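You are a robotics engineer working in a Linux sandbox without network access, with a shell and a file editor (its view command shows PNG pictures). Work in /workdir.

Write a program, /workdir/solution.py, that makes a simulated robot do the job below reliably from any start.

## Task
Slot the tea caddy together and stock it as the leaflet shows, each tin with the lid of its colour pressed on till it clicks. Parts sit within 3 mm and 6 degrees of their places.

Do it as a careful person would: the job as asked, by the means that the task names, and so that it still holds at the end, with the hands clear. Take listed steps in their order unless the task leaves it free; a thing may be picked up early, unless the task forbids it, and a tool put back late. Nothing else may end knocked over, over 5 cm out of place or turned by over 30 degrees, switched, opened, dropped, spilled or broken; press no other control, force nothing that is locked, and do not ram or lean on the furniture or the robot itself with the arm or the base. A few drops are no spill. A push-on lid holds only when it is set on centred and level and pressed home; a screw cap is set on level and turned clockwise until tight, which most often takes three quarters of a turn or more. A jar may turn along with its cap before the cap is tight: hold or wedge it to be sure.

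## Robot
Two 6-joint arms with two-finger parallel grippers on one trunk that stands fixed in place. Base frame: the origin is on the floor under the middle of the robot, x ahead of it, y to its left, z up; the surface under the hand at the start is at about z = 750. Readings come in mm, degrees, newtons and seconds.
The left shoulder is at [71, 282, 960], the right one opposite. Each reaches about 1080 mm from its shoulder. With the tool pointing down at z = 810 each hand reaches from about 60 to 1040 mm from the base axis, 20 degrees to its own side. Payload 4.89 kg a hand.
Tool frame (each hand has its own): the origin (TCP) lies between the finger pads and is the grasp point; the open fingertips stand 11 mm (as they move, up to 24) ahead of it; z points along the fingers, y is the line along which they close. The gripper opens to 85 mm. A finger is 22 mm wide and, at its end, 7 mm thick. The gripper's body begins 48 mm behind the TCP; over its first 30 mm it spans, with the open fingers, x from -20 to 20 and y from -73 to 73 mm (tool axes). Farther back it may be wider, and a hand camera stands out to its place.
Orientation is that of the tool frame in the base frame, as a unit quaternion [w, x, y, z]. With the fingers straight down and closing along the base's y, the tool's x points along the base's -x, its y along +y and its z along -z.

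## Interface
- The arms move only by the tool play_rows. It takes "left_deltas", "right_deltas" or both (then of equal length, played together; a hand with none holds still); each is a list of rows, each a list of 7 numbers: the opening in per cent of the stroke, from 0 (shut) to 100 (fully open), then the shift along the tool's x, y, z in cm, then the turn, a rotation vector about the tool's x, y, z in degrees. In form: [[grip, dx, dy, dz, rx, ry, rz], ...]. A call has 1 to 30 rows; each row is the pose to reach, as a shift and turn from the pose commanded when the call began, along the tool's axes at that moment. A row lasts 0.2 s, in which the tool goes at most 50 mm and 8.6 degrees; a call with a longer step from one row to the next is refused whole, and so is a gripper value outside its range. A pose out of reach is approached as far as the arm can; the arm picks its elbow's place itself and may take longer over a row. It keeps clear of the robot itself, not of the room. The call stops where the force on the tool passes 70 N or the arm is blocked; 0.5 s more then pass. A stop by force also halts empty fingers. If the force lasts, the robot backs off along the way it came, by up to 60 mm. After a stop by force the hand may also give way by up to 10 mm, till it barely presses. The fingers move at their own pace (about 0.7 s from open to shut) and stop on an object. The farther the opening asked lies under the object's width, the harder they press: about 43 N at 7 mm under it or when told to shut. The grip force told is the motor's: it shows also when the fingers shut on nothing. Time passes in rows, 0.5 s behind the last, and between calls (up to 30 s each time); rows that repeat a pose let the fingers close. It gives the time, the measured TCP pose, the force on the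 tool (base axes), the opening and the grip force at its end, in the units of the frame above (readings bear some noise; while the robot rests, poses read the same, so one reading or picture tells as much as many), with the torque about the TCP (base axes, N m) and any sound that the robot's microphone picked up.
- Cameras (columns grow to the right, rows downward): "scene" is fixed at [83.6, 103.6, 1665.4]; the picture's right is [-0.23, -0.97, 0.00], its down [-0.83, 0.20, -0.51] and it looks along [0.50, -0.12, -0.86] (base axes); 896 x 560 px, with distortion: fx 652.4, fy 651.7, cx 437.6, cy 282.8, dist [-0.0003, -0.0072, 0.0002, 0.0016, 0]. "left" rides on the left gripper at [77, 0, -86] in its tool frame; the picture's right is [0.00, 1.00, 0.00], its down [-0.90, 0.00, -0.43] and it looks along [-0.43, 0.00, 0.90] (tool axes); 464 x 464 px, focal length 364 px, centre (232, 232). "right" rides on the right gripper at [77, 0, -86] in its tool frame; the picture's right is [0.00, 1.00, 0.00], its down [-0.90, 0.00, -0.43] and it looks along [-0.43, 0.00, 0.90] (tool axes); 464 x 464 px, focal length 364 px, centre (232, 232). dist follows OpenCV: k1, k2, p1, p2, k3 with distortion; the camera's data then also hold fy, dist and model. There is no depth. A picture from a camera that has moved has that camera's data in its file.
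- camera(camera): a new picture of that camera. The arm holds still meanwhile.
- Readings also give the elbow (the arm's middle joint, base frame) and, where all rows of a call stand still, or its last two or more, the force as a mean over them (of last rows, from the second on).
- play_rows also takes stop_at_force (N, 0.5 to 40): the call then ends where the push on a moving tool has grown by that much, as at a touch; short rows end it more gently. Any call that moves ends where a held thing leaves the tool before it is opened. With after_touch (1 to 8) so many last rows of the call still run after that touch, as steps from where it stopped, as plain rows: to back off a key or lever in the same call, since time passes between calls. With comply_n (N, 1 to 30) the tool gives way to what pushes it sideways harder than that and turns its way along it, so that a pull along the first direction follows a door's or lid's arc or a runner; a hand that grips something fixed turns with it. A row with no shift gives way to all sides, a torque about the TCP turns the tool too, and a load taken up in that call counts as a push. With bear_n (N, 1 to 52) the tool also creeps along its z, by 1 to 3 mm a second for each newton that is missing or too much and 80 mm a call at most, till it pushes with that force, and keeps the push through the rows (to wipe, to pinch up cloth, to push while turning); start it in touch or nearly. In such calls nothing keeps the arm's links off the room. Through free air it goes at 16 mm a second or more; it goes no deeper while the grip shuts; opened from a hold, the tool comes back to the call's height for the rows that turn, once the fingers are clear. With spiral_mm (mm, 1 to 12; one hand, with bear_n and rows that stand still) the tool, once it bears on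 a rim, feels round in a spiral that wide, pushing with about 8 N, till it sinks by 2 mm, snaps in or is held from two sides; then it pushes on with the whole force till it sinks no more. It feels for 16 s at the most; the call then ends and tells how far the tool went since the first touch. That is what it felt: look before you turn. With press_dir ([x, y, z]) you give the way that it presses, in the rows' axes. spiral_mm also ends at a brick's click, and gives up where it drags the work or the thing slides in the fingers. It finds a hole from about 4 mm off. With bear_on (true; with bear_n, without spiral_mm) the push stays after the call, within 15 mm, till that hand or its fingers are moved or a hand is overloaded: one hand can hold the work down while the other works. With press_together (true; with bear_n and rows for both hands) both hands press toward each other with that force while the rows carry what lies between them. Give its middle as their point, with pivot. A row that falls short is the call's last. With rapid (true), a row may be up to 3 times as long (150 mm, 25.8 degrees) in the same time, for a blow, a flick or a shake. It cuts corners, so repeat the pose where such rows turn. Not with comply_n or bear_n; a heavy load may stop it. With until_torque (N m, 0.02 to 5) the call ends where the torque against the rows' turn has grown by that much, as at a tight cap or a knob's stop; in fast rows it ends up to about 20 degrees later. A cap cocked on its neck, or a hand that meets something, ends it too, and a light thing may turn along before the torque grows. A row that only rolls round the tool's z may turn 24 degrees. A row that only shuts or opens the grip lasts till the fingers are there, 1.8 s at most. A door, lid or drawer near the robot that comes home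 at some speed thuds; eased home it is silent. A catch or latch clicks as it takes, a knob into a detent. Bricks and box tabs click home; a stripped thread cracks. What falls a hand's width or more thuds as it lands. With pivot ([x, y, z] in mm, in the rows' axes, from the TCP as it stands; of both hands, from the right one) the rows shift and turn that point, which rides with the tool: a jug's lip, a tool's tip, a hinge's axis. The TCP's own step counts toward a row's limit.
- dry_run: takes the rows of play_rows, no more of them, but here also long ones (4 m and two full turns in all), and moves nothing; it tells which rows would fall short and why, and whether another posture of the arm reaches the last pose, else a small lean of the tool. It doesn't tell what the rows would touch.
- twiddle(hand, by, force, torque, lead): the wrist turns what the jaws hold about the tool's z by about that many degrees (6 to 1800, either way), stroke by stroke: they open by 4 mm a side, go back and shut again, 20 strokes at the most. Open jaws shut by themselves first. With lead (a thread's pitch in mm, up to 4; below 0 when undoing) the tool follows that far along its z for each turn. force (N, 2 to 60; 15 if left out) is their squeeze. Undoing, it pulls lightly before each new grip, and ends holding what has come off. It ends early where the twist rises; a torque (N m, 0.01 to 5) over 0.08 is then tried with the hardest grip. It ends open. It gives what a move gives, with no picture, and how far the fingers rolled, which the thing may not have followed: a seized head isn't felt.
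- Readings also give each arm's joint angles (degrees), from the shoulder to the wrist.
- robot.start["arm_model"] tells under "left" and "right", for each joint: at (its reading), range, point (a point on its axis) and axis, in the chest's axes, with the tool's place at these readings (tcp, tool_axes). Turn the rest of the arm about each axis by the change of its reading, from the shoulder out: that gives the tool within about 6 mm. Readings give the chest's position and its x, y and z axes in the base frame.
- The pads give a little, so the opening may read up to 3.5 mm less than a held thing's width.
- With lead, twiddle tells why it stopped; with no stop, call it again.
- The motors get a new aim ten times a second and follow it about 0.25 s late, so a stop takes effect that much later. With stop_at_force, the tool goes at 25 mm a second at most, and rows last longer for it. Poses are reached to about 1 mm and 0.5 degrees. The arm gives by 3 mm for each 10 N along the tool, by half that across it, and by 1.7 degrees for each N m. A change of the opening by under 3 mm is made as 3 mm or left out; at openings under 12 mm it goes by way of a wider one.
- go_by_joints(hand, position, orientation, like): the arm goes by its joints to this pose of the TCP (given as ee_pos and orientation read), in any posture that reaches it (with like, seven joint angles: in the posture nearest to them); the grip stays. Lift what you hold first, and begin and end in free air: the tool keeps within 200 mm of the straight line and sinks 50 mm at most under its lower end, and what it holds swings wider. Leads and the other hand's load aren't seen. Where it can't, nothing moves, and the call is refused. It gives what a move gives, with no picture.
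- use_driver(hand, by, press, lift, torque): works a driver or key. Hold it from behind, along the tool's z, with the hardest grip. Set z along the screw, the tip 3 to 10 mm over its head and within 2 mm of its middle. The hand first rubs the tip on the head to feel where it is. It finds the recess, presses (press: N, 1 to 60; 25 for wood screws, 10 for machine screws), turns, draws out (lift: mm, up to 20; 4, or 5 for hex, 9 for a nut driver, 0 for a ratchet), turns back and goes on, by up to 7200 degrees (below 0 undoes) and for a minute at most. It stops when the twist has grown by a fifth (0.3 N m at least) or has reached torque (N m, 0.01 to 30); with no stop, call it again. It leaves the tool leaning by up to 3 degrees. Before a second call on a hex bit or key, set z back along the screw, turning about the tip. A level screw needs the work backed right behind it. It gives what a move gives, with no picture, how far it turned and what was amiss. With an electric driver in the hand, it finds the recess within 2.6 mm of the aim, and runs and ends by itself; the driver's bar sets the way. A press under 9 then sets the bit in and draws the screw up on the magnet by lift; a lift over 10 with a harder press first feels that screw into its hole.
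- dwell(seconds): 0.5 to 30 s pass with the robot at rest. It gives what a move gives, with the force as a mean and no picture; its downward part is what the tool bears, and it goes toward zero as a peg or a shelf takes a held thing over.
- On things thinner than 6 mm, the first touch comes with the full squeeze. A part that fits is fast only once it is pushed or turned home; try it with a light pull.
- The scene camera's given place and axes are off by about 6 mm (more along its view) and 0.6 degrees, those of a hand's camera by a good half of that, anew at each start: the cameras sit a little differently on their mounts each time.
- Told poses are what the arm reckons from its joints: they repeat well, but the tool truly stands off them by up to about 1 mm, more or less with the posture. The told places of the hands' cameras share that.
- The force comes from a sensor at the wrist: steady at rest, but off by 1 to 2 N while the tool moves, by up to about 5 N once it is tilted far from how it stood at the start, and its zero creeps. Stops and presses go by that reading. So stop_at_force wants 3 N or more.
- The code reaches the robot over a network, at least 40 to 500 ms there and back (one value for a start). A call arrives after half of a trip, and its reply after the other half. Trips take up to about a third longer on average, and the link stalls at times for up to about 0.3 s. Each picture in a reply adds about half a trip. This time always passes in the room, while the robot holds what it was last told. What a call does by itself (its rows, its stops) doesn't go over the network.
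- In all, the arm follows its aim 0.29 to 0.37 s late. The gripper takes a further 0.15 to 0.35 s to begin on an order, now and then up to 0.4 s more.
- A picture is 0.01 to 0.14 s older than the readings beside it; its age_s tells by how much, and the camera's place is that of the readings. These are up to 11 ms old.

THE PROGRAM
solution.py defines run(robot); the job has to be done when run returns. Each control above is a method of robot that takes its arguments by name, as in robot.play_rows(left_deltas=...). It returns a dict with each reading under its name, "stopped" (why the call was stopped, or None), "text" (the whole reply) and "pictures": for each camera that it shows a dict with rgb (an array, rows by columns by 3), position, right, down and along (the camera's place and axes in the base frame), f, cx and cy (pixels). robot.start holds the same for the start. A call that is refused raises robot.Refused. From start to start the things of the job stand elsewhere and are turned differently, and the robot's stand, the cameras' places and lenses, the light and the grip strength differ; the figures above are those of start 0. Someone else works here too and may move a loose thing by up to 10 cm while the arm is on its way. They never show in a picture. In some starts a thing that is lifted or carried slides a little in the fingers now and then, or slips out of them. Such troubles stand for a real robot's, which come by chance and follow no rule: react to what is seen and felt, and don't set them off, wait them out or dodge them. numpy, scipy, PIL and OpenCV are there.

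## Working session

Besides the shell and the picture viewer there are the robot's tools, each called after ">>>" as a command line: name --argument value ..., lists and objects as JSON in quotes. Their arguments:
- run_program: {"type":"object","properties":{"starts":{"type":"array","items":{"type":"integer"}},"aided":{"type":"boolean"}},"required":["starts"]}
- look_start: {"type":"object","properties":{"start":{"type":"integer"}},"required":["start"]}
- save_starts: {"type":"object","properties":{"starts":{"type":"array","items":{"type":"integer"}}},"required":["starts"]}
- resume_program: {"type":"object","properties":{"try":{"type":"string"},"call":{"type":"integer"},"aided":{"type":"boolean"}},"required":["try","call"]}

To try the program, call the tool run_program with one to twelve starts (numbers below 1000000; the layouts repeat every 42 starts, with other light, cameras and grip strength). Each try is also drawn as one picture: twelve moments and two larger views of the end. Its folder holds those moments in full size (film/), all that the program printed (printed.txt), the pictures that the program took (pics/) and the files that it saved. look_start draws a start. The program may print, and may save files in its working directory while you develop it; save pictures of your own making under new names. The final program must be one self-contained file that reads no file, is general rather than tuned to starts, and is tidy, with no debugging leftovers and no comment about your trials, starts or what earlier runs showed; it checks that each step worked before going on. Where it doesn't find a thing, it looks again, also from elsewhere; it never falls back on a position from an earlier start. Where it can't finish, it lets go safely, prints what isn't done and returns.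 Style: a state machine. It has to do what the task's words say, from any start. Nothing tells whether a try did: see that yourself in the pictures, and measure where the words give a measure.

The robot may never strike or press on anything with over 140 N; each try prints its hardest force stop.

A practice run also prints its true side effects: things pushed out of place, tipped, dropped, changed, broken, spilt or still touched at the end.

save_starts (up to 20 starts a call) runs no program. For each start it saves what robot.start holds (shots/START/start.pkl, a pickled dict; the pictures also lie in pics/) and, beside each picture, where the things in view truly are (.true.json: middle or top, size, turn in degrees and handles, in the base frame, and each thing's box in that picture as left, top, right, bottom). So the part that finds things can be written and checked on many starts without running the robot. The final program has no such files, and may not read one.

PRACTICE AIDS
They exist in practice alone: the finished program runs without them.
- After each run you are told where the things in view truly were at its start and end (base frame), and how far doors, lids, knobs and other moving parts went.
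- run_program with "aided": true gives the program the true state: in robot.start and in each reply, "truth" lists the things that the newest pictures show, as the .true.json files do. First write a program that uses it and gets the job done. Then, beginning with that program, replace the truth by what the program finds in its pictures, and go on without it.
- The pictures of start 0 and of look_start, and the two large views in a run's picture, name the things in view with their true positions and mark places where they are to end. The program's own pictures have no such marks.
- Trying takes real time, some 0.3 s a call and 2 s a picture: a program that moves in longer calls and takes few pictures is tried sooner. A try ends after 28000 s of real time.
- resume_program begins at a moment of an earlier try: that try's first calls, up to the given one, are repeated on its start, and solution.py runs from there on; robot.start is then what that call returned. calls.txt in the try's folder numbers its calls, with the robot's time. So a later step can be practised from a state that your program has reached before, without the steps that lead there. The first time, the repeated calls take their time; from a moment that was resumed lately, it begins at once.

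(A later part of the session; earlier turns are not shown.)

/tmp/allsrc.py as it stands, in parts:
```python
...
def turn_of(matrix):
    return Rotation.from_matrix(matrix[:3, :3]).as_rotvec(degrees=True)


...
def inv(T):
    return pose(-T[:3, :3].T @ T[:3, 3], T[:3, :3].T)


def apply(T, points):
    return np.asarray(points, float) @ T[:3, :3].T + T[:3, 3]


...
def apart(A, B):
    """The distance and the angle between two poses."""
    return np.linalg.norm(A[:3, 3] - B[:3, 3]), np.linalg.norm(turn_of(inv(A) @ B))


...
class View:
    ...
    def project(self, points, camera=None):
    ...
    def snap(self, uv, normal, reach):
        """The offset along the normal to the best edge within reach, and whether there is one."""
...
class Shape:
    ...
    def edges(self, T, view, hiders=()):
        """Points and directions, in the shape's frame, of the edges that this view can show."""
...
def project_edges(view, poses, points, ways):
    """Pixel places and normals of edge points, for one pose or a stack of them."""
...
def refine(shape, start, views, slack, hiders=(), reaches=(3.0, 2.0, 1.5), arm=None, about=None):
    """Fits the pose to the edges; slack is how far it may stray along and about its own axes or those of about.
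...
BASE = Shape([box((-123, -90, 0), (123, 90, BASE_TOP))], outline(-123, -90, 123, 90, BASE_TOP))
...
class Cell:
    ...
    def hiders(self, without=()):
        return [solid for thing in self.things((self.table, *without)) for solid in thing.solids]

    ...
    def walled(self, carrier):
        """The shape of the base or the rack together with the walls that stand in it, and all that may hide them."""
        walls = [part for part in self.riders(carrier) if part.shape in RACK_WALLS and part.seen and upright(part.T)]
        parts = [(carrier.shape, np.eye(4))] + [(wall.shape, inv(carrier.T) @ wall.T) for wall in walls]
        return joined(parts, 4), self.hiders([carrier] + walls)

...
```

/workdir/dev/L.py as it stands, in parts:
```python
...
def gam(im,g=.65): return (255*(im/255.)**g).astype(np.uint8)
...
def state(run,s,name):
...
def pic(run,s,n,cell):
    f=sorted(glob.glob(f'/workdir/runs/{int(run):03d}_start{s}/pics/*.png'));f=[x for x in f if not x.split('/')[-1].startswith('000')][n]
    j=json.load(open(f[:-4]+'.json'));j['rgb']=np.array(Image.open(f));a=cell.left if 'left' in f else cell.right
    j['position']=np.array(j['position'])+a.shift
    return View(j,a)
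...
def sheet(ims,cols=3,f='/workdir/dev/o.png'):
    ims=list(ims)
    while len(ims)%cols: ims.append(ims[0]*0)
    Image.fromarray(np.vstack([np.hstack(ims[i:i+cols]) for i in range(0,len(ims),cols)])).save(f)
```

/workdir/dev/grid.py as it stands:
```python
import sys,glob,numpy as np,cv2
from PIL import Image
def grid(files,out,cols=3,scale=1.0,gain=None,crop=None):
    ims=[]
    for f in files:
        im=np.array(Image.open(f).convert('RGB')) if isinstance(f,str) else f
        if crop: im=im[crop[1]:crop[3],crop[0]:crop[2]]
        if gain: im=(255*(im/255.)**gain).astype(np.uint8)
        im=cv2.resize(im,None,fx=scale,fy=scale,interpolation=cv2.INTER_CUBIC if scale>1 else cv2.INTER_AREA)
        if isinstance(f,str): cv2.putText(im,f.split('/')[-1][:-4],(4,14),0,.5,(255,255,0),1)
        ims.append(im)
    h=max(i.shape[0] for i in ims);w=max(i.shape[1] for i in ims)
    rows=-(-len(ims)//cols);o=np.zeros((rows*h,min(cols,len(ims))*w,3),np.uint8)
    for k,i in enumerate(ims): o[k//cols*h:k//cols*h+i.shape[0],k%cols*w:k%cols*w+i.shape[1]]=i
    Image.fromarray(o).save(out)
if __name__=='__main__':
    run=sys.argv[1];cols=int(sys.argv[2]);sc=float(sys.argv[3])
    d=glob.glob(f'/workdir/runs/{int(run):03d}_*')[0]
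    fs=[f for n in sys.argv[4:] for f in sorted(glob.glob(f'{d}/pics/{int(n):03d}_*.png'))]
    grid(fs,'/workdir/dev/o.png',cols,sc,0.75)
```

View /workdir/dev/o.png

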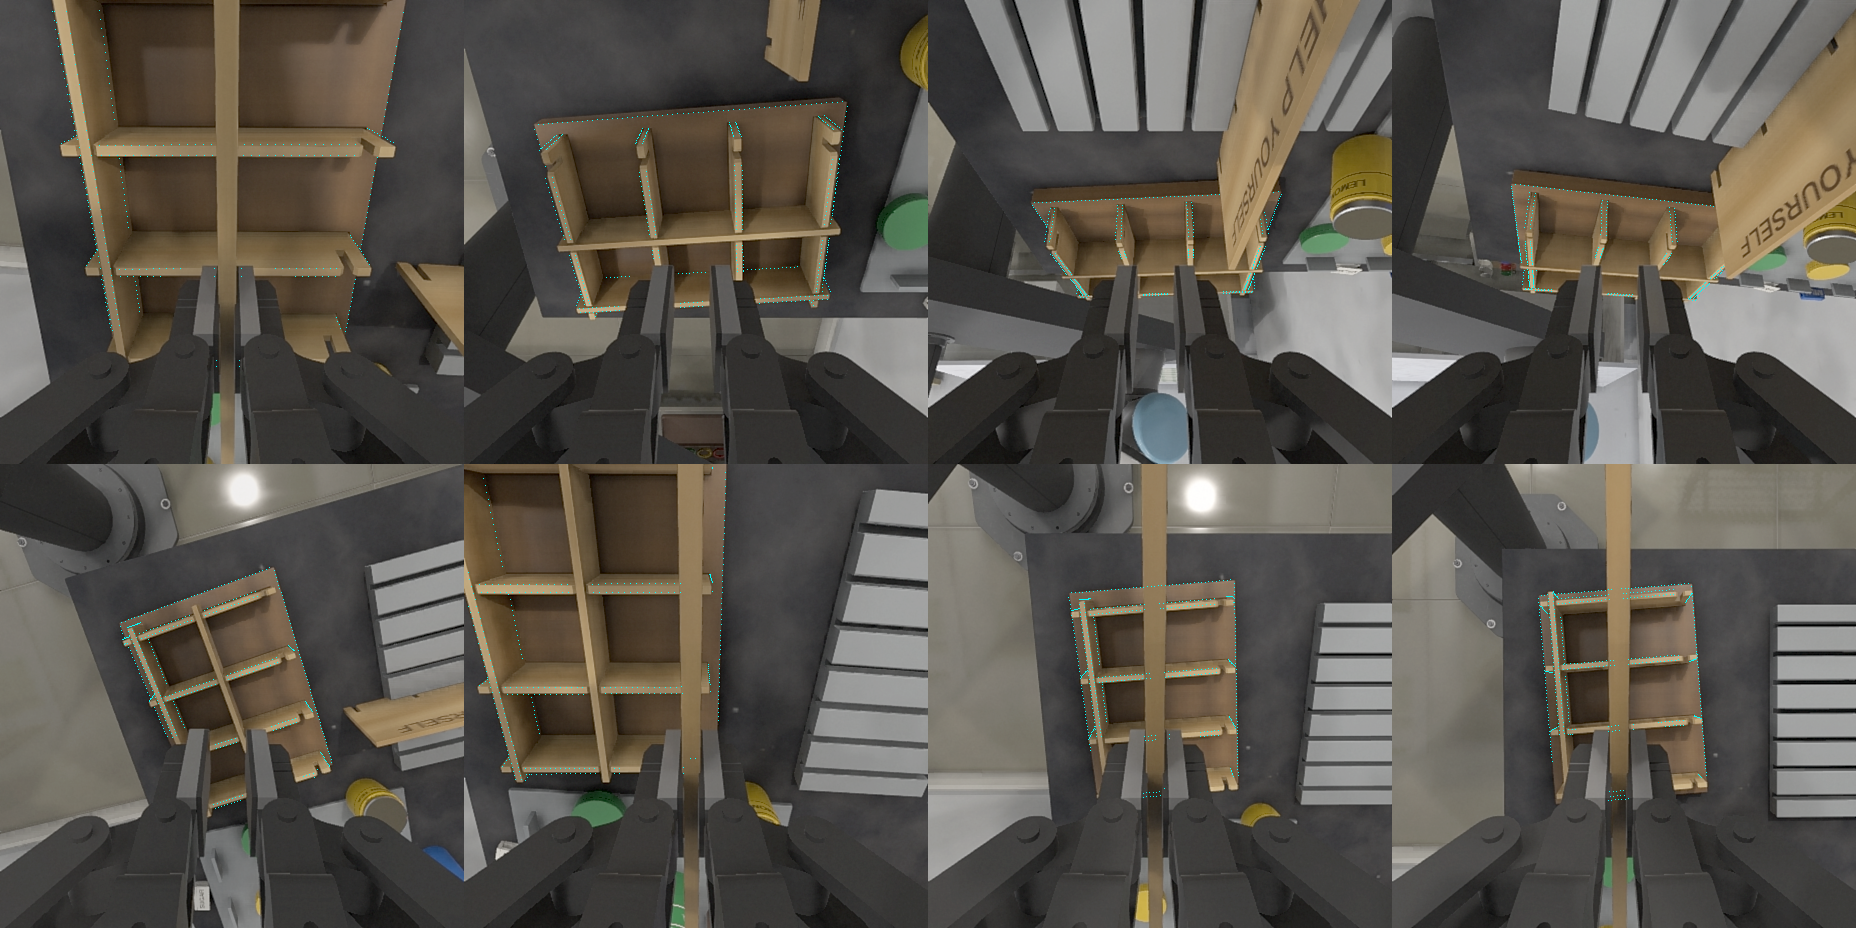

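```bash
cd /workdir/dev && cat >> L.py <<'EOF'
def snaps(view,shape,T,hid,zoom=3,size=700,centre=None,reach=2.5):
    im=cv2.resize(gam(view.rgb),None,fx=zoom,fy=zoom,interpolation=cv2.INTER_CUBIC)
    p,w=shape.edges(T,view,hid);uv,n=project_edges(view,T,p,w);o,wt=view.snap(uv,n,reach)
    for u,k,d,q in zip(uv,n,o,wt):
        a=tuple(((u+.5)*zoom-.5).round().astype(int));b=tuple(((u+k*d+.5)*zoom-.5).round().astype(int))
        col=(255,0,255) if q<=.15 else (0,255,0) if abs(d)<.9 else (255,0,0)
        cv2.line(im,a,b,col,1);cv2.circle(im,a,1,col,-1)
    c=view.project(T[:3,3] if centre is None else centre)*zoom
    return cv2.getRectSubPix(im,(size,size),(float(c[0]),float(c[1])))
EOF
cat > t38.py <<'EOF'
from L import *
j=state(17,7,'267');c=j.cell;t=j.thing
ims=[];sh,hid=c.walled(c.base)
for n in (80,83):
    v=pic(17,7,n,c)
    T,s=refine(sh,c.base.T,[v],(1,1,0,0,0,.4),hid,(4,2.5,1.5));print(s,apart(T,c.base.T),refine(sh,c.base.T,[v],np.zeros(6),hid,(1.5,))[1])
    ims.append(snaps(v,sh,c.base.T,hid,3 if n==80 else 3.6,950,c.base.middle+20*Z))
sheet(ims,2)
EOF
python t38.py
```

```text
0.428 (np.float64(1.0324307600992153), np.float64(0.02418025247800098)) 0.3359683794466403
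0.6279569892473118 (np.float64(1.5645384114807728), np.float64(0.27917881114624044)) 0.538135593220339
```

View /workdir/dev/o.png

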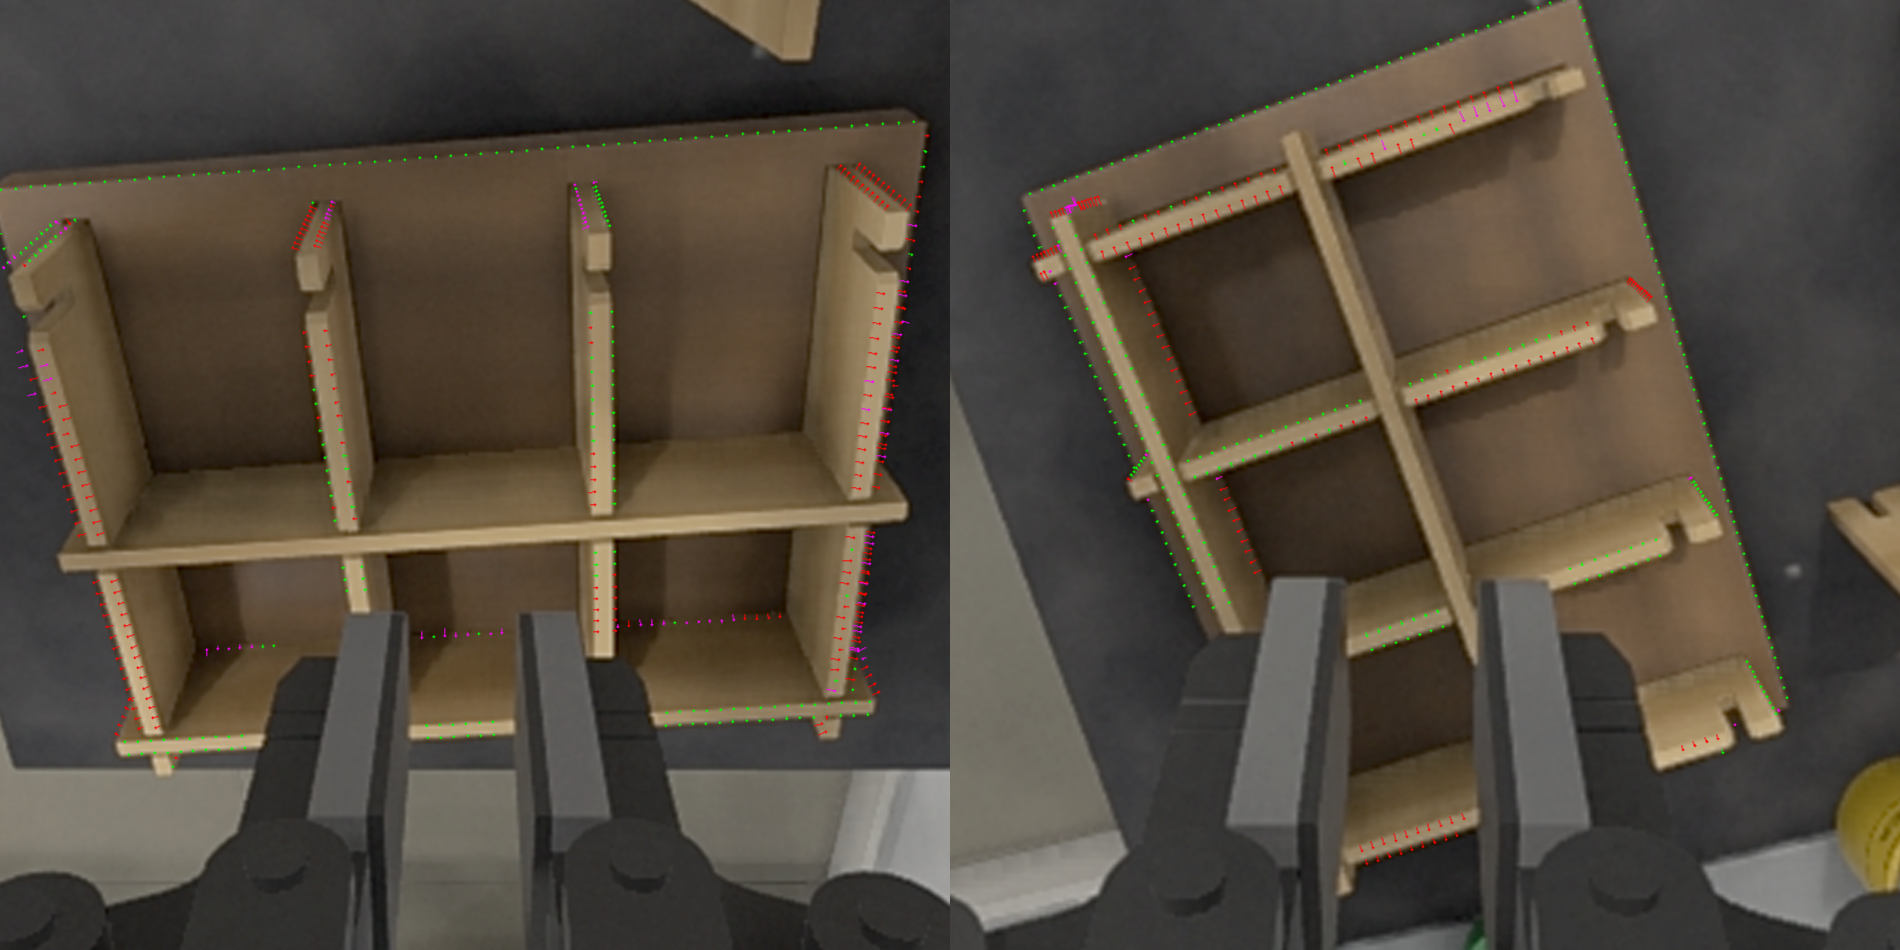

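```bash
cd /workdir/dev && head -3 ../runs/017_start7/log.txt; cat $(ls ../runs/017_start7/pics/*left.json | sed -n 70p) | tr -d ' \n' | cut -c1-600; echo; cat > t38.py <<'EOF'
from L import *
j=state(17,7,'267');c=j.cell;t=j.thing
sh,hid=c.walled(c.base)
for n in (71,75,76,78,79,80,81,82,83):
    v=pic(17,7,n,c)
    T,s=refine(sh,c.base.T,[v],(4,4,4,.01,.01,1),hid,(4,2.5,1.5));D=inv(c.base.T)@T
    T2,s2=refine(BASE,c.base.T,[v],(4,4,4,.01,.01,1),c.hiders([c.base]),(4,2.5,1.5));D2=inv(c.base.T)@T2
    print(n,round(s,2),D[:3,3],'| base',round(s2,2),D2[:3,3],'eye',apply(inv(c.base.T),v.eye).round())
print([(p.name,(inv(c.base.T)@p.T)[:3,3],turn_of(inv(c.base.T)@p.T)) for p in c.parts[:7]])
EOF
python t38.py
```

```text
find_caddy None call 0 pic 0 t 0 
   calibrate left [0.7, 0.3, 0.6, -0.5, 0.3, -0.1] [0.0, 0.0, 0.0]
survey None call 18 pic 9 t 29 None
{"position":[588.8,170.0,1097.3],"right":[0.708,0.7062,0.0002],"down":[0.6094,-0.6111,0.5052],"along":[0.3569,-0.3576,-0.8629],"f":364.5,"cx":232.0,"cy":232.0,"age_s":0.033}

71 0.64 [-0.32 -2.64 -6.59] | base 0.87 [ 0.19 -0.43 -4.53] eye [ 11.  89. 312.]
75 0.0 [ 0. -0.  0.] | base 0.0 [ 0. -0.  0.] eye [ 66. 160. 287.]
76 0.92 [ 1.6  -3.77 -6.26] | base 1.0 [-1.38 -0.83 -0.46] eye [-84. 248. 347.]
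78 0.84 [ 1.47 -0.06  0.24] | base 0.0 [ 0. -0.  0.] eye [-25. 321. 213.]
79 0.62 [ 0.98  0.   -1.46] | base 0.52 [ 0.   -0.7   0.39] eye [-77.   1. 238.]
80 0.71 [-0.42 -2.34 -6.93] | base 1.0 [-0.18 -1.68 -4.51] eye [ 11. 158. 312.]
81 0.76 [-1.34 -6.26 -3.95] | base 0.99 [-0.97 -4.63 -3.08] eye [ 27. 386. 222.]
82 0.71 [ 1.55 -6.57 -3.97] | base 1.0 [ 1.04 -0.35  0.24] eye [-74. 379. 223.]
83 0.7 [ 1.98 -0.13 -3.27] | base 0.98 [ 1.44 -0.07 -3.16] eye [-115.   38.  432.]
[('tall wall', array([ 72.19, 237.33,   8.04]), array([-0.02, -0.09, 85.63])), ('long wall', array([ 0.  ,  0.36, 19.9 ]), array([-0., -0., -0.])), ('long wall', array([  0.13, -68.56,  19.87]), array([-0., -0., -0.])), ('short wall', array([103.56,  -0.22,   9.92]), array([-0., -0., 90.])), ('short wall', array([34.53, -0.07,  9.92]), array([-0., -0., 90.])), ('short wall', array([-34.53,   0.07,   9.92]), array([-0., -0., 90.])), ('short wall', array([-103.58,    0.22,    9.92]), array([-0., -0., 90.]))]
```

```bash
cd /workdir && ls && wc -l src/*.py && cat src/a_head.py src/b_solid.py src/c_arm.py
```

```text
build.sh
dev
pics
runs
shots
solution.py
src
start0
    89 src/a_head.py
   111 src/b_solid.py
   264 src/c_arm.py
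   286 src/d_view.py
    97 src/e_parts.py
    77 src/f_find.py
   127 src/g_stock.py
   311 src/h_cell.py
   173 src/i_plan.py
   480 src/z_job.py
  2015 total
"""Assembles and stocks the tea caddy. Lengths are in mm, angles in degrees, forces in N."""
import collections
import functools
import itertools
import re

import cv2
import numpy as np
from scipy import ndimage
from scipy.spatial.transform import Rotation

X, Y, Z = np.eye(3)
HANDS = ("left", "right")


# ---------------------------------------------------------------- poses

def unit(v):
    v = np.asarray(v, float)
    return v / np.maximum(np.linalg.norm(v, axis=-1, keepdims=True), 1e-12)


def turn(vector):
    return Rotation.from_rotvec(np.asarray(vector, float), degrees=True).as_matrix()


def turn_of(matrix):
    return Rotation.from_matrix(matrix[:3, :3]).as_rotvec(degrees=True)


def pose(position=(0, 0, 0), axes=None):
    T = np.eye(4)
    T[:3, 3] = position
    if axes is not None:
        T[:3, :3] = axes
    return T


def flat(position, yaw=0.0):
    return pose(position, turn(Z * yaw))


def inv(T):
    return pose(-T[:3, :3].T @ T[:3, 3], T[:3, :3].T)


def apply(T, points):
    return np.asarray(points, float) @ T[:3, :3].T + T[:3, 3]


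def shifted(T, by):
    return pose(T[:3, 3] + by, T[:3, :3])


def nudged(T, step):
    """T shifted and turned along its own axes by the six numbers of step."""
    return T @ pose(step[:3], turn(step[3:6]))


def stepped(T, step, about):
    """T carried along as the pose about is nudged by step."""
    return nudged(about, step) @ inv(about) @ T


def between(A, B, share):
    return pose(A[:3, 3] + share * (B[:3, 3] - A[:3, 3]), A[:3, :3] @ turn(share * turn_of(inv(A) @ B)))


def apart(A, B):
    """The distance and the angle between two poses."""
    return np.linalg.norm(A[:3, 3] - B[:3, 3]), np.linalg.norm(turn_of(inv(A) @ B))


def heading(v):
    return np.degrees(np.arctan2(v[1], v[0]))


def wrap(angle, period=360.0):
    return (angle + period / 2) % period - period / 2


def angle_between(a, b):
    return np.degrees(np.arccos(np.clip(unit(a) @ unit(b), -1, 1)))


def hand_down(yaw, lean=0.0):
    """Tool axes with the fingers down and the camera facing yaw; lean tips the fingers that way."""
    return turn(Z * yaw) @ turn(Y * (180 - lean))


# ---------------------------------------------------------------- solids

class Solid:
    """A box, or a cylinder about its own z, given by its pose and half sizes."""

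    def __init__(self, T, half, cylinder=False):
        self.T, self.half, self.cylinder = T, np.asarray(half, float), cylinder

    def moved(self, T):
        return Solid(T @ self.T, self.half, self.cylinder)

    def local(self, points):
        return (points - self.T[:3, 3]) @ self.T[:3, :3]

    def distance(self, points):
        q = np.abs(self.local(points))
        if self.cylinder:
            d = np.stack([np.hypot(q[..., 0], q[..., 1]) - self.half[0], q[..., 2] - self.half[2]], -1)
        else:
            d = q - self.half
        return np.linalg.norm(np.maximum(d, 0), axis=-1) + np.minimum(d.max(-1), 0)

    def hides(self, eye, points, grow=0.0):
        """For each point: whether the solid, grown by so much, lies between it and the eye."""
        start, half = self.local(eye), np.maximum(self.half + grow, 0.01)
        way = self.local(points) - start
        way = np.where(np.abs(way) < 1e-9, 1e-9, way)
        one, other = (-half - start) / way, (half - start) / way
        enter, leave = np.minimum(one, other).max(-1), np.maximum(one, other).min(-1)
        if self.cylinder:
            a, b = (way[..., :2] ** 2).sum(-1), way[..., :2] @ start[:2]
            root = np.sqrt(np.maximum(b * b - a * (start[:2] @ start[:2] - half[0] ** 2), 0))
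            enter, leave = np.maximum(enter, (-b - root) / a), np.minimum(leave, (-b + root) / a)
        return (enter < leave) & (enter < 1) & (leave > 0)

    def skin(self, spacing):
        """Points on the surface, at most about spacing apart."""
        steps = [np.linspace(-h, h, max(2, int(np.ceil(2 * h / spacing)) + 1)) for h in self.half]
        grid = np.stack(np.meshgrid(*steps), -1).reshape(-1, 3)
        grid = grid[(np.abs(grid) > self.half - 1e-6).any(1)]
        if self.cylinder:
            grid[:, :2] *= (np.abs(grid[:, :2]).max(1) / np.maximum(np.hypot(*grid[:, :2].T), 1e-9))[:, None]
        return apply(self.T, grid)

    def corners(self):
        return self.skin(self.half[0] / 3 if self.cylinder else np.inf)


def box(low, high):
    low, high = np.array(low, float), np.array(high, float)
    return Solid(pose((low + high) / 2), np.abs(high - low) / 2)


def drum(radius, low, high):
    return Solid(pose((0, 0, (low + high) / 2)), (radius, radius, (high - low) / 2), cylinder=True)


def nearest(points, solids, limit=60.0):
    """The distance of each point from the nearest solid, cut off at limit."""
    found = np.full(points.shape[:-1], limit)
    cloud = points.reshape(-1, 3)
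    low, high = cloud.min(0), cloud.max(0)
    for solid in solids:
        extent = np.abs(solid.T[:3, :3]) @ solid.half + limit
        if (solid.T[:3, 3] + extent > low).all() and (solid.T[:3, 3] - extent < high).all():
            found = np.minimum(found, solid.distance(points))
    return found


# ---------------------------------------------------------------- the gripper

STROKE = 85.0
FINGER_HALF_WIDTH = 11.0
CAMERA_TILT = 25.5
CAMERA_MOUNT = pose((77.0, 0.0, -85.55), turn(-Y * CAMERA_TILT) @ turn(Z * 90))


def fingertip(opening):
    """How far the fingertips stand ahead of the TCP."""
    return np.sqrt(57.15 ** 2 - (opening / 2 - 5) ** 2) - 32.5


def finger_solids(opening):
    """Pads, pad carriers and links of both fingers, in the tool frame."""
    def link(a, b, half_width, half_thickness):
        middle, way = (np.array(a) + b) / 2, np.array(b) - a
        return Solid(pose((0, *middle), turn(X * heading(way))),
                     (half_width, np.linalg.norm(way) / 2 + 3, half_thickness))

    y, tip = opening / 2, fingertip(opening)
    pivot, knuckle = (y + 8.2, tip - 43), (y + 26, tip - 47)
    driver = (np.interp(opening, (0, 52, 85), (57, 62, 63)), np.interp(opening, (0, 52, 85), (-61, -74, -85)))
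    one = [box((-FINGER_HALF_WIDTH, y, tip - 37.5), (FINGER_HALF_WIDTH, y + 7, tip)),
           box((-8, y + 7, tip - 40), (8, y + 13, tip - 5)),
           link(pivot, knuckle, 13.5, 6.5), link(knuckle, driver, 13.5, 6.5), link(pivot, (13.2, -75), 19.5, 6.5)]
    return one + [solid.moved(flat((0, 0, 0), 180)) for solid in one]


PALM_SOLIDS = [box((-20, -25, -64), (20, 25, -48)), box((-20, -43, -97), (20, 43, -64)), drum(38, -160, -97),
               box((-56, -16, -120), (-28, 16, -80)), box((62, -17, -115), (98, 17, -80))]


@functools.lru_cache(maxsize=None)
def hand_points(opening):
    """Points on the hand; the coarser they lie, the more the part is padded."""
    fingers = finger_solids(opening)
    fine = [solid.skin(5.5) for solid in fingers[0:2] + fingers[5:7]]
    coarse = [Solid(solid.T, solid.half + padding, solid.cylinder).skin(spacing)
              for solids, padding, spacing in ((fingers[2:5] + fingers[7:], 1.5, 10), (PALM_SOLIDS, 4, 15)) for solid in solids]
    return np.vstack(fine + coarse)

# ---------------------------------------------------------------- the arms

class Trouble(Exception):
    """A step did not work out; the state machine decides how to go on."""


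class NoWay(Trouble):
    """An arm cannot get to where it should."""


UPPER_ARM, FOREARM, WRIST_SIDE, WRIST_AHEAD, WRIST_TO_TCP = 425.0, 392.2, 134.0, 100.0, 242.0
REACH = (156.0, 803.0)
ROLL_LIMIT = 168.0
ARM_MARGIN = 12.0
ROW_SHIFT, ROW_TURN, CALL_ROWS = 40.0, 7.5, 30


class Arm:
    """One arm: its kinematics, the room that it takes up, and its moves."""

    def __init__(self, robot, hand, readings):
        self.robot, self.hand, self.readings = robot, hand, readings
        self.side = 1 if hand == "left" else -1
        self.shoulder = np.add(readings["chest position"], robot.start["arm_model"][hand]["point"][0])
        self.offsets, self.shift = [], np.zeros(3)
        self.note_offset(robot.start["pictures"][hand])
        self.aim = self.tool
        self.grip = min(self.opening, STROKE)
        self.load, self.heard = None, []
        self.mount, self.grey = np.zeros(6), None
        self.calibrated, self.parked, self.barred = False, False, []

    @property
    def reading(self):
        w, x, y, z = self.readings[self.hand + "_orientation"]
        return pose(self.readings[self.hand + "_ee_pos"], Rotation.from_quat([x, y, z, w]).as_matrix())

    @property
    def tool(self):
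        """The measured pose, in the frame in which the cameras' pictures are read."""
        return shifted(self.reading, np.median(self.offsets, 0) + self.shift)

    def note_offset(self, picture):
        self.offsets.append(picture["position"] - apply(self.reading, CAMERA_MOUNT[:3, 3]))

    @property
    def opening(self):
        return self.readings[self.hand + "_opening"]

    @property
    def force(self):
        return np.array(self.readings[self.hand + "_force"])

    def posture(self, poses):
        """For tool poses: which can be reached, the swing and roll angles, and balls that fill the links."""
        poses = np.asarray(poses).reshape(-1, 4, 4)
        x, z = poses[:, :3, 0], poses[:, :3, 2]
        wrist = poses[:, :3, 3] - WRIST_TO_TCP * z - self.shoulder
        radius = np.hypot(wrist[:, 0], wrist[:, 1])
        swing = np.arctan2(wrist[:, 1], wrist[:, 0]) + self.side * np.arcsin(np.minimum(WRIST_SIDE / radius, 1))
        out = np.stack([np.cos(swing), np.sin(swing), 0 * swing], -1)
        left = np.cross(Z, out)
        ahead = unit(np.cross(z, left))
        roll = np.degrees(np.arctan2((x * np.cross(z, ahead)).sum(1), -(x * ahead).sum(1)))
        outward = self.side * left
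        second = wrist - WRIST_AHEAD * ahead
        first = second + WRIST_SIDE * outward
        span = np.linalg.norm(first, axis=1)
        along = np.clip((UPPER_ARM ** 2 - FOREARM ** 2 + span ** 2) / (2 * span), -UPPER_ARM, UPPER_ARM)
        elbow = unit(first) * along[:, None] + np.cross(unit(first), left) * np.sqrt(UPPER_ARM ** 2 - along ** 2)[:, None]
        reachable = ((span > REACH[0]) & (span < REACH[1]) & (np.abs(roll) < ROLL_LIMIT) & (radius > WRIST_SIDE + 45)
                     & (np.abs((z * left).sum(1)) < 0.9) & (np.abs(swing) < np.radians(160)))
        balls = [(0 * elbow, 70)] + [(elbow * s - 138 * outward, 68 if s in (0, 1) else 52) for s in np.linspace(0, 1, 7)]
        balls += [(elbow, 66)] + [(elbow + (first - elbow) * s, 44) for s in np.linspace(0.15, 0.85, 6)]
        balls += [(first + 25 * outward, 52), (first - 50 * outward, 44), (second - 25 * ahead, 50), (second, 50),
                  (wrist - 25 * z, 50), (wrist, 50), (wrist + 60 * z, 44)]
        centres = np.stack([centre for centre, _ in balls], 1) + self.shoulder
        for barred in self.barred:
            reachable &= np.linalg.norm(centres - barred, axis=2).max(1) > 25
        return reachable, np.degrees(swing), roll, centres, np.array([r for _, r in balls], float)

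    def solids(self, T=None):
        """The room that this arm takes up, now or at T, as the other arm has to mind it."""
        T = self.aim if T is None else T
        _, _, _, centres, radii = self.posture(T)
        balls = [drum(r, -r, r).moved(pose(c)) for c, r in zip(centres[0], radii)]
        return balls + [box((-60, -80, -160), (100, 80, 30)).moved(T)]

    def arm_clearance(self, poses, solids):
        """For each pose, the room to spare round the links; far below zero where it is out of reach."""
        poses = np.asarray(poses).reshape(-1, 4, 4)
        reachable, _, _, centres, radii = self.posture(poses)
        spare = (nearest(centres[:, 3:], solids, 130.0) - radii[3:]).min(1)
        marks = np.array([[0, 0, 0], [0, 45, -60], [0, -45, -60], [70, 0, -97], [-25, 0, -100], [0, 0, -150]], float)
        hand = marks @ poses[:, :3, :3].transpose(0, 2, 1) + poses[:, None, :3, 3]
        hand = np.concatenate([hand, centres[:, -3:]], 1)
        gaps = np.linalg.norm(hand[:, :, None] - centres[:, None, :8], axis=-1) - radii[:8] - 40
        return np.where(reachable, np.minimum(spare, gaps.min((1, 2))) - ARM_MARGIN, -1000.0)

    @staticmethod
    def hand_clearance(poses, points, solids):
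        """For each pose, the least distance of these points of the tool frame from the solids."""
        poses = np.asarray(poses).reshape(-1, 4, 4)
        parts = [poses[i:i + 12] for i in range(0, len(poses), 12)]
        return np.concatenate([nearest(points @ p[:, :3, :3].transpose(0, 2, 1) + p[:, None, :3, 3], solids, 30.0).min(1)
                               for p in parts])

    def leg(self, A, B, step=ROW_SHIFT):
        """Poses from A to B, a row apart. The hand swings round the way that the wrist's range allows."""
        _, swing, roll, _, _ = self.posture([A, B])
        _, _, z, w = Rotation.from_matrix(B[:3, :3] @ A[:3, :3].T).as_quat()
        expected = swing[1] - swing[0] + roll[1] - roll[0]
        yaw = expected + wrap(2 * np.degrees(np.arctan2(z, w)) - expected)
        rest = turn_of(A[:3, :3].T @ turn(-Z * yaw) @ B[:3, :3])
        way = B[:3, 3] - A[:3, 3]
        rate = np.linalg.norm(Z * yaw + A[:3, :3] @ rest)
        count = int(np.ceil(max(np.linalg.norm(way) / step, rate / ROW_TURN, 1)))
        return [pose(A[:3, 3] + s * way, turn(Z * yaw * s) @ A[:3, :3] @ turn(rest * s))
                for s in np.linspace(0, 1, count + 1)[1:]]

    def swept(self):
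        """Points of the hand and of what it holds, in the tool frame."""
        points = hand_points(round(self.opening))
        if self.load is not None:
            points = np.vstack([points, apply(self.load.in_hand, self.load.shape.skin)])
        return points

    def route(self, goal, solids, start=None, points=None):
        """Poses to pass on a free way to goal, or None."""
        start = self.aim if start is None else start
        points = self.swept() if points is None else points
        ends = np.array([start, goal])
        need_hand = np.minimum(self.hand_clearance(ends, points, solids) - 0.5, 18.0)
        need_arm = min(self.arm_clearance(ends, solids).min() - 1, 0.0)
        if self.arm_clearance(goal, solids)[0] < -ARM_MARGIN / 2:
            return None

        def free(A, B):
            path = np.array([A] + self.leg(A, B, 12.0))
            if np.abs(np.diff(self.posture(path)[2])).max() > 90:
                return False
            if A is start and need_arm < -100:
                path = path[np.argmax(self.posture(path)[0]):]
            if self.arm_clearance(path, solids).min() < max(need_arm, -100):
                return False
            away = np.linalg.norm(path[:, None, :3, 3] - ends[:, :3, 3], axis=-1)
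            need = np.minimum((need_hand + 0.15 * np.maximum(away - 70, 0)).min(1), 18.0)
            return (self.hand_clearance(path, points, solids) >= need).all()

        def exits(T, height):
            rise = max(height - T[2, 3], 0.0)
            inward = unit((self.shoulder - T[:3, 3]) * (1, 1, 0))
            for way in (Z, Z + 0.35 * inward, T[:3, 2] / min(T[2, 2], -0.5), Z + inward, Z - 0.5 * inward):
                yield shifted(T, rise * way)

        if free(start, goal):
            return [goal]
        for height in (900.0, 960.0, 1030.0, 1110.0):
            up = next((T for T in exits(start, height) if free(start, T)), None)
            over = next((T for T in exits(goal, height) if free(T, goal)), None)
            if up is None or over is None:
                continue
            if free(up, over):
                return [up, over, goal]
            for bearing, radius in itertools.product((30, 55, 5), (520, 380)):
                middle = self.shoulder + turn(-Z * self.side * bearing) @ (radius * X)
                middle[2] = height + 40
                first, second = pose(middle, up[:3, :3]), pose(middle, over[:3, :3])
                if free(up, first) and free(first, second) and free(second, over):
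                    return [up, first, second, over, goal]
        return None

    def play(self, poses, grip=None, **options):
        """One call of rows through these poses. Returns why it stopped, or None."""
        self.grip = self.grip if grip is None else min(grip, STROKE)
        steps = [inv(self.aim) @ T for T in poses]
        rows = [[100 * self.grip / STROKE, *map(float, D[:3, 3] / 10), *map(float, turn_of(D))] for D in steps]
        reply = self.robot.play_rows(**{self.hand + "_deltas": rows}, **options)
        self.readings.update(reply)
        self.heard += re.findall(r"heard: (.*)", reply["text"])
        stopped, tool = reply["stopped"], self.tool
        if stopped and "row's line" in stopped:
            line = [between(A, B, s) for A, B in zip([self.aim] + poses, poses) for s in np.linspace(0, 1, 21)]
            self.aim = min(line, key=lambda T: sum(apart(T, tool)))
        else:
            self.aim = tool if stopped else poses[-1]
        return stopped

    def settle(self):
        """In free air the arm stands where it was sent; if it does not, go on from where it is."""
        gap, angle = apart(self.aim, self.tool)
        if gap > 1.6 or angle > 0.8:
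            self.play([self.aim] * 2)
            gap, angle = apart(self.aim, self.tool)
            if gap > 1.6 or angle > 0.8:
                self.aim = self.tool

    def move(self, *goals, grip=None, step=ROW_SHIFT):
        """Goes through the poses in free air, easing into each."""
        for _ in range(2):
            path = []
            for A, B in zip((self.aim,) + goals, goals):
                if max(apart(A, B)) > 0.05 or B is goals[-1]:
                    leg = self.leg(A, B, step)
                    path += leg[:-1] + [between(([A] + leg)[-2], B, 0.7), B]
            while path:
                count = min(len(path), CALL_ROWS)
                while np.abs(np.cumsum([apart(A, B)[1] for A, B in zip([self.aim] + path, path[:count])]))[-1] > 170:
                    count -= 1
                stopped = self.play(path[:count], grip)
                path = path[count:]
                self.check_load()
                if stopped:
                    raise Trouble(f"the {self.hand} arm {stopped}")
            self.settle()
            if apart(self.aim, goals[-1])[0] < 0.01:
                return
            goals = goals[-1:]
        if apart(self.tool, goals[-1])[0] > 3:
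            self.fall_short(goals[-1])

    def fall_short(self, goal):
        """Notes a posture that the arm has turned out not to reach, so that no plan counts on it again."""
        self.barred.append(self.posture(goal)[3][0])
        self.aim = self.tool
        raise Trouble(f"the {self.hand} arm fell short of its goal")

    def holds(self, width):
        """Whether the fingers have stopped on something of about that width."""
        return width - min(6.0, 0.6 * width) < self.opening < width + 3

    def check_load(self):
        if self.load is not None and not self.holds(self.load.width):
            raise Trouble(f"the {self.load.name} slipped out of the fingers")

        self.play([self.aim], opening)

    def feel(self, *goals, force, step):
        """Goes through the poses until the push has grown by force. Returns whether it touched."""
        path, stopped = [T for A, B in zip((self.aim,) + goals, goals) for T in self.leg(A, B, step)], None
        while path and not stopped:
            stopped, path = self.play(path[:CALL_ROWS], stop_at_force=force), path[CALL_ROWS:]
            self.check_load()
        if "robot's body" in (stopped or "") or not stopped and apart(self.aim, self.tool)[0] > 4 + np.linalg.norm(self.force) / 2:
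            self.fall_short(goals[-1])
        return bool(stopped)

    def grope(self, radius):
        """Bears down lightly and feels round in a spiral until what is held sinks in."""
        down = self.aim[:3, :3].T @ -Z
        self.play([self.aim] * 2, bear_n=10, spiral_mm=radius, press_dir=[float(v) for v in down])
        self.aim = self.tool
        self.check_load()

    def picture(self):
        picture = self.robot.camera(camera=self.hand)["pictures"][self.hand]
        self.note_offset(picture)
        view = View({**picture, "position": picture["position"] + self.shift}, self)
        if apart(self.aim, view.tool)[0] < 1.6:
            self.aim = between(self.aim, view.tool, 0.3)
        return view
```

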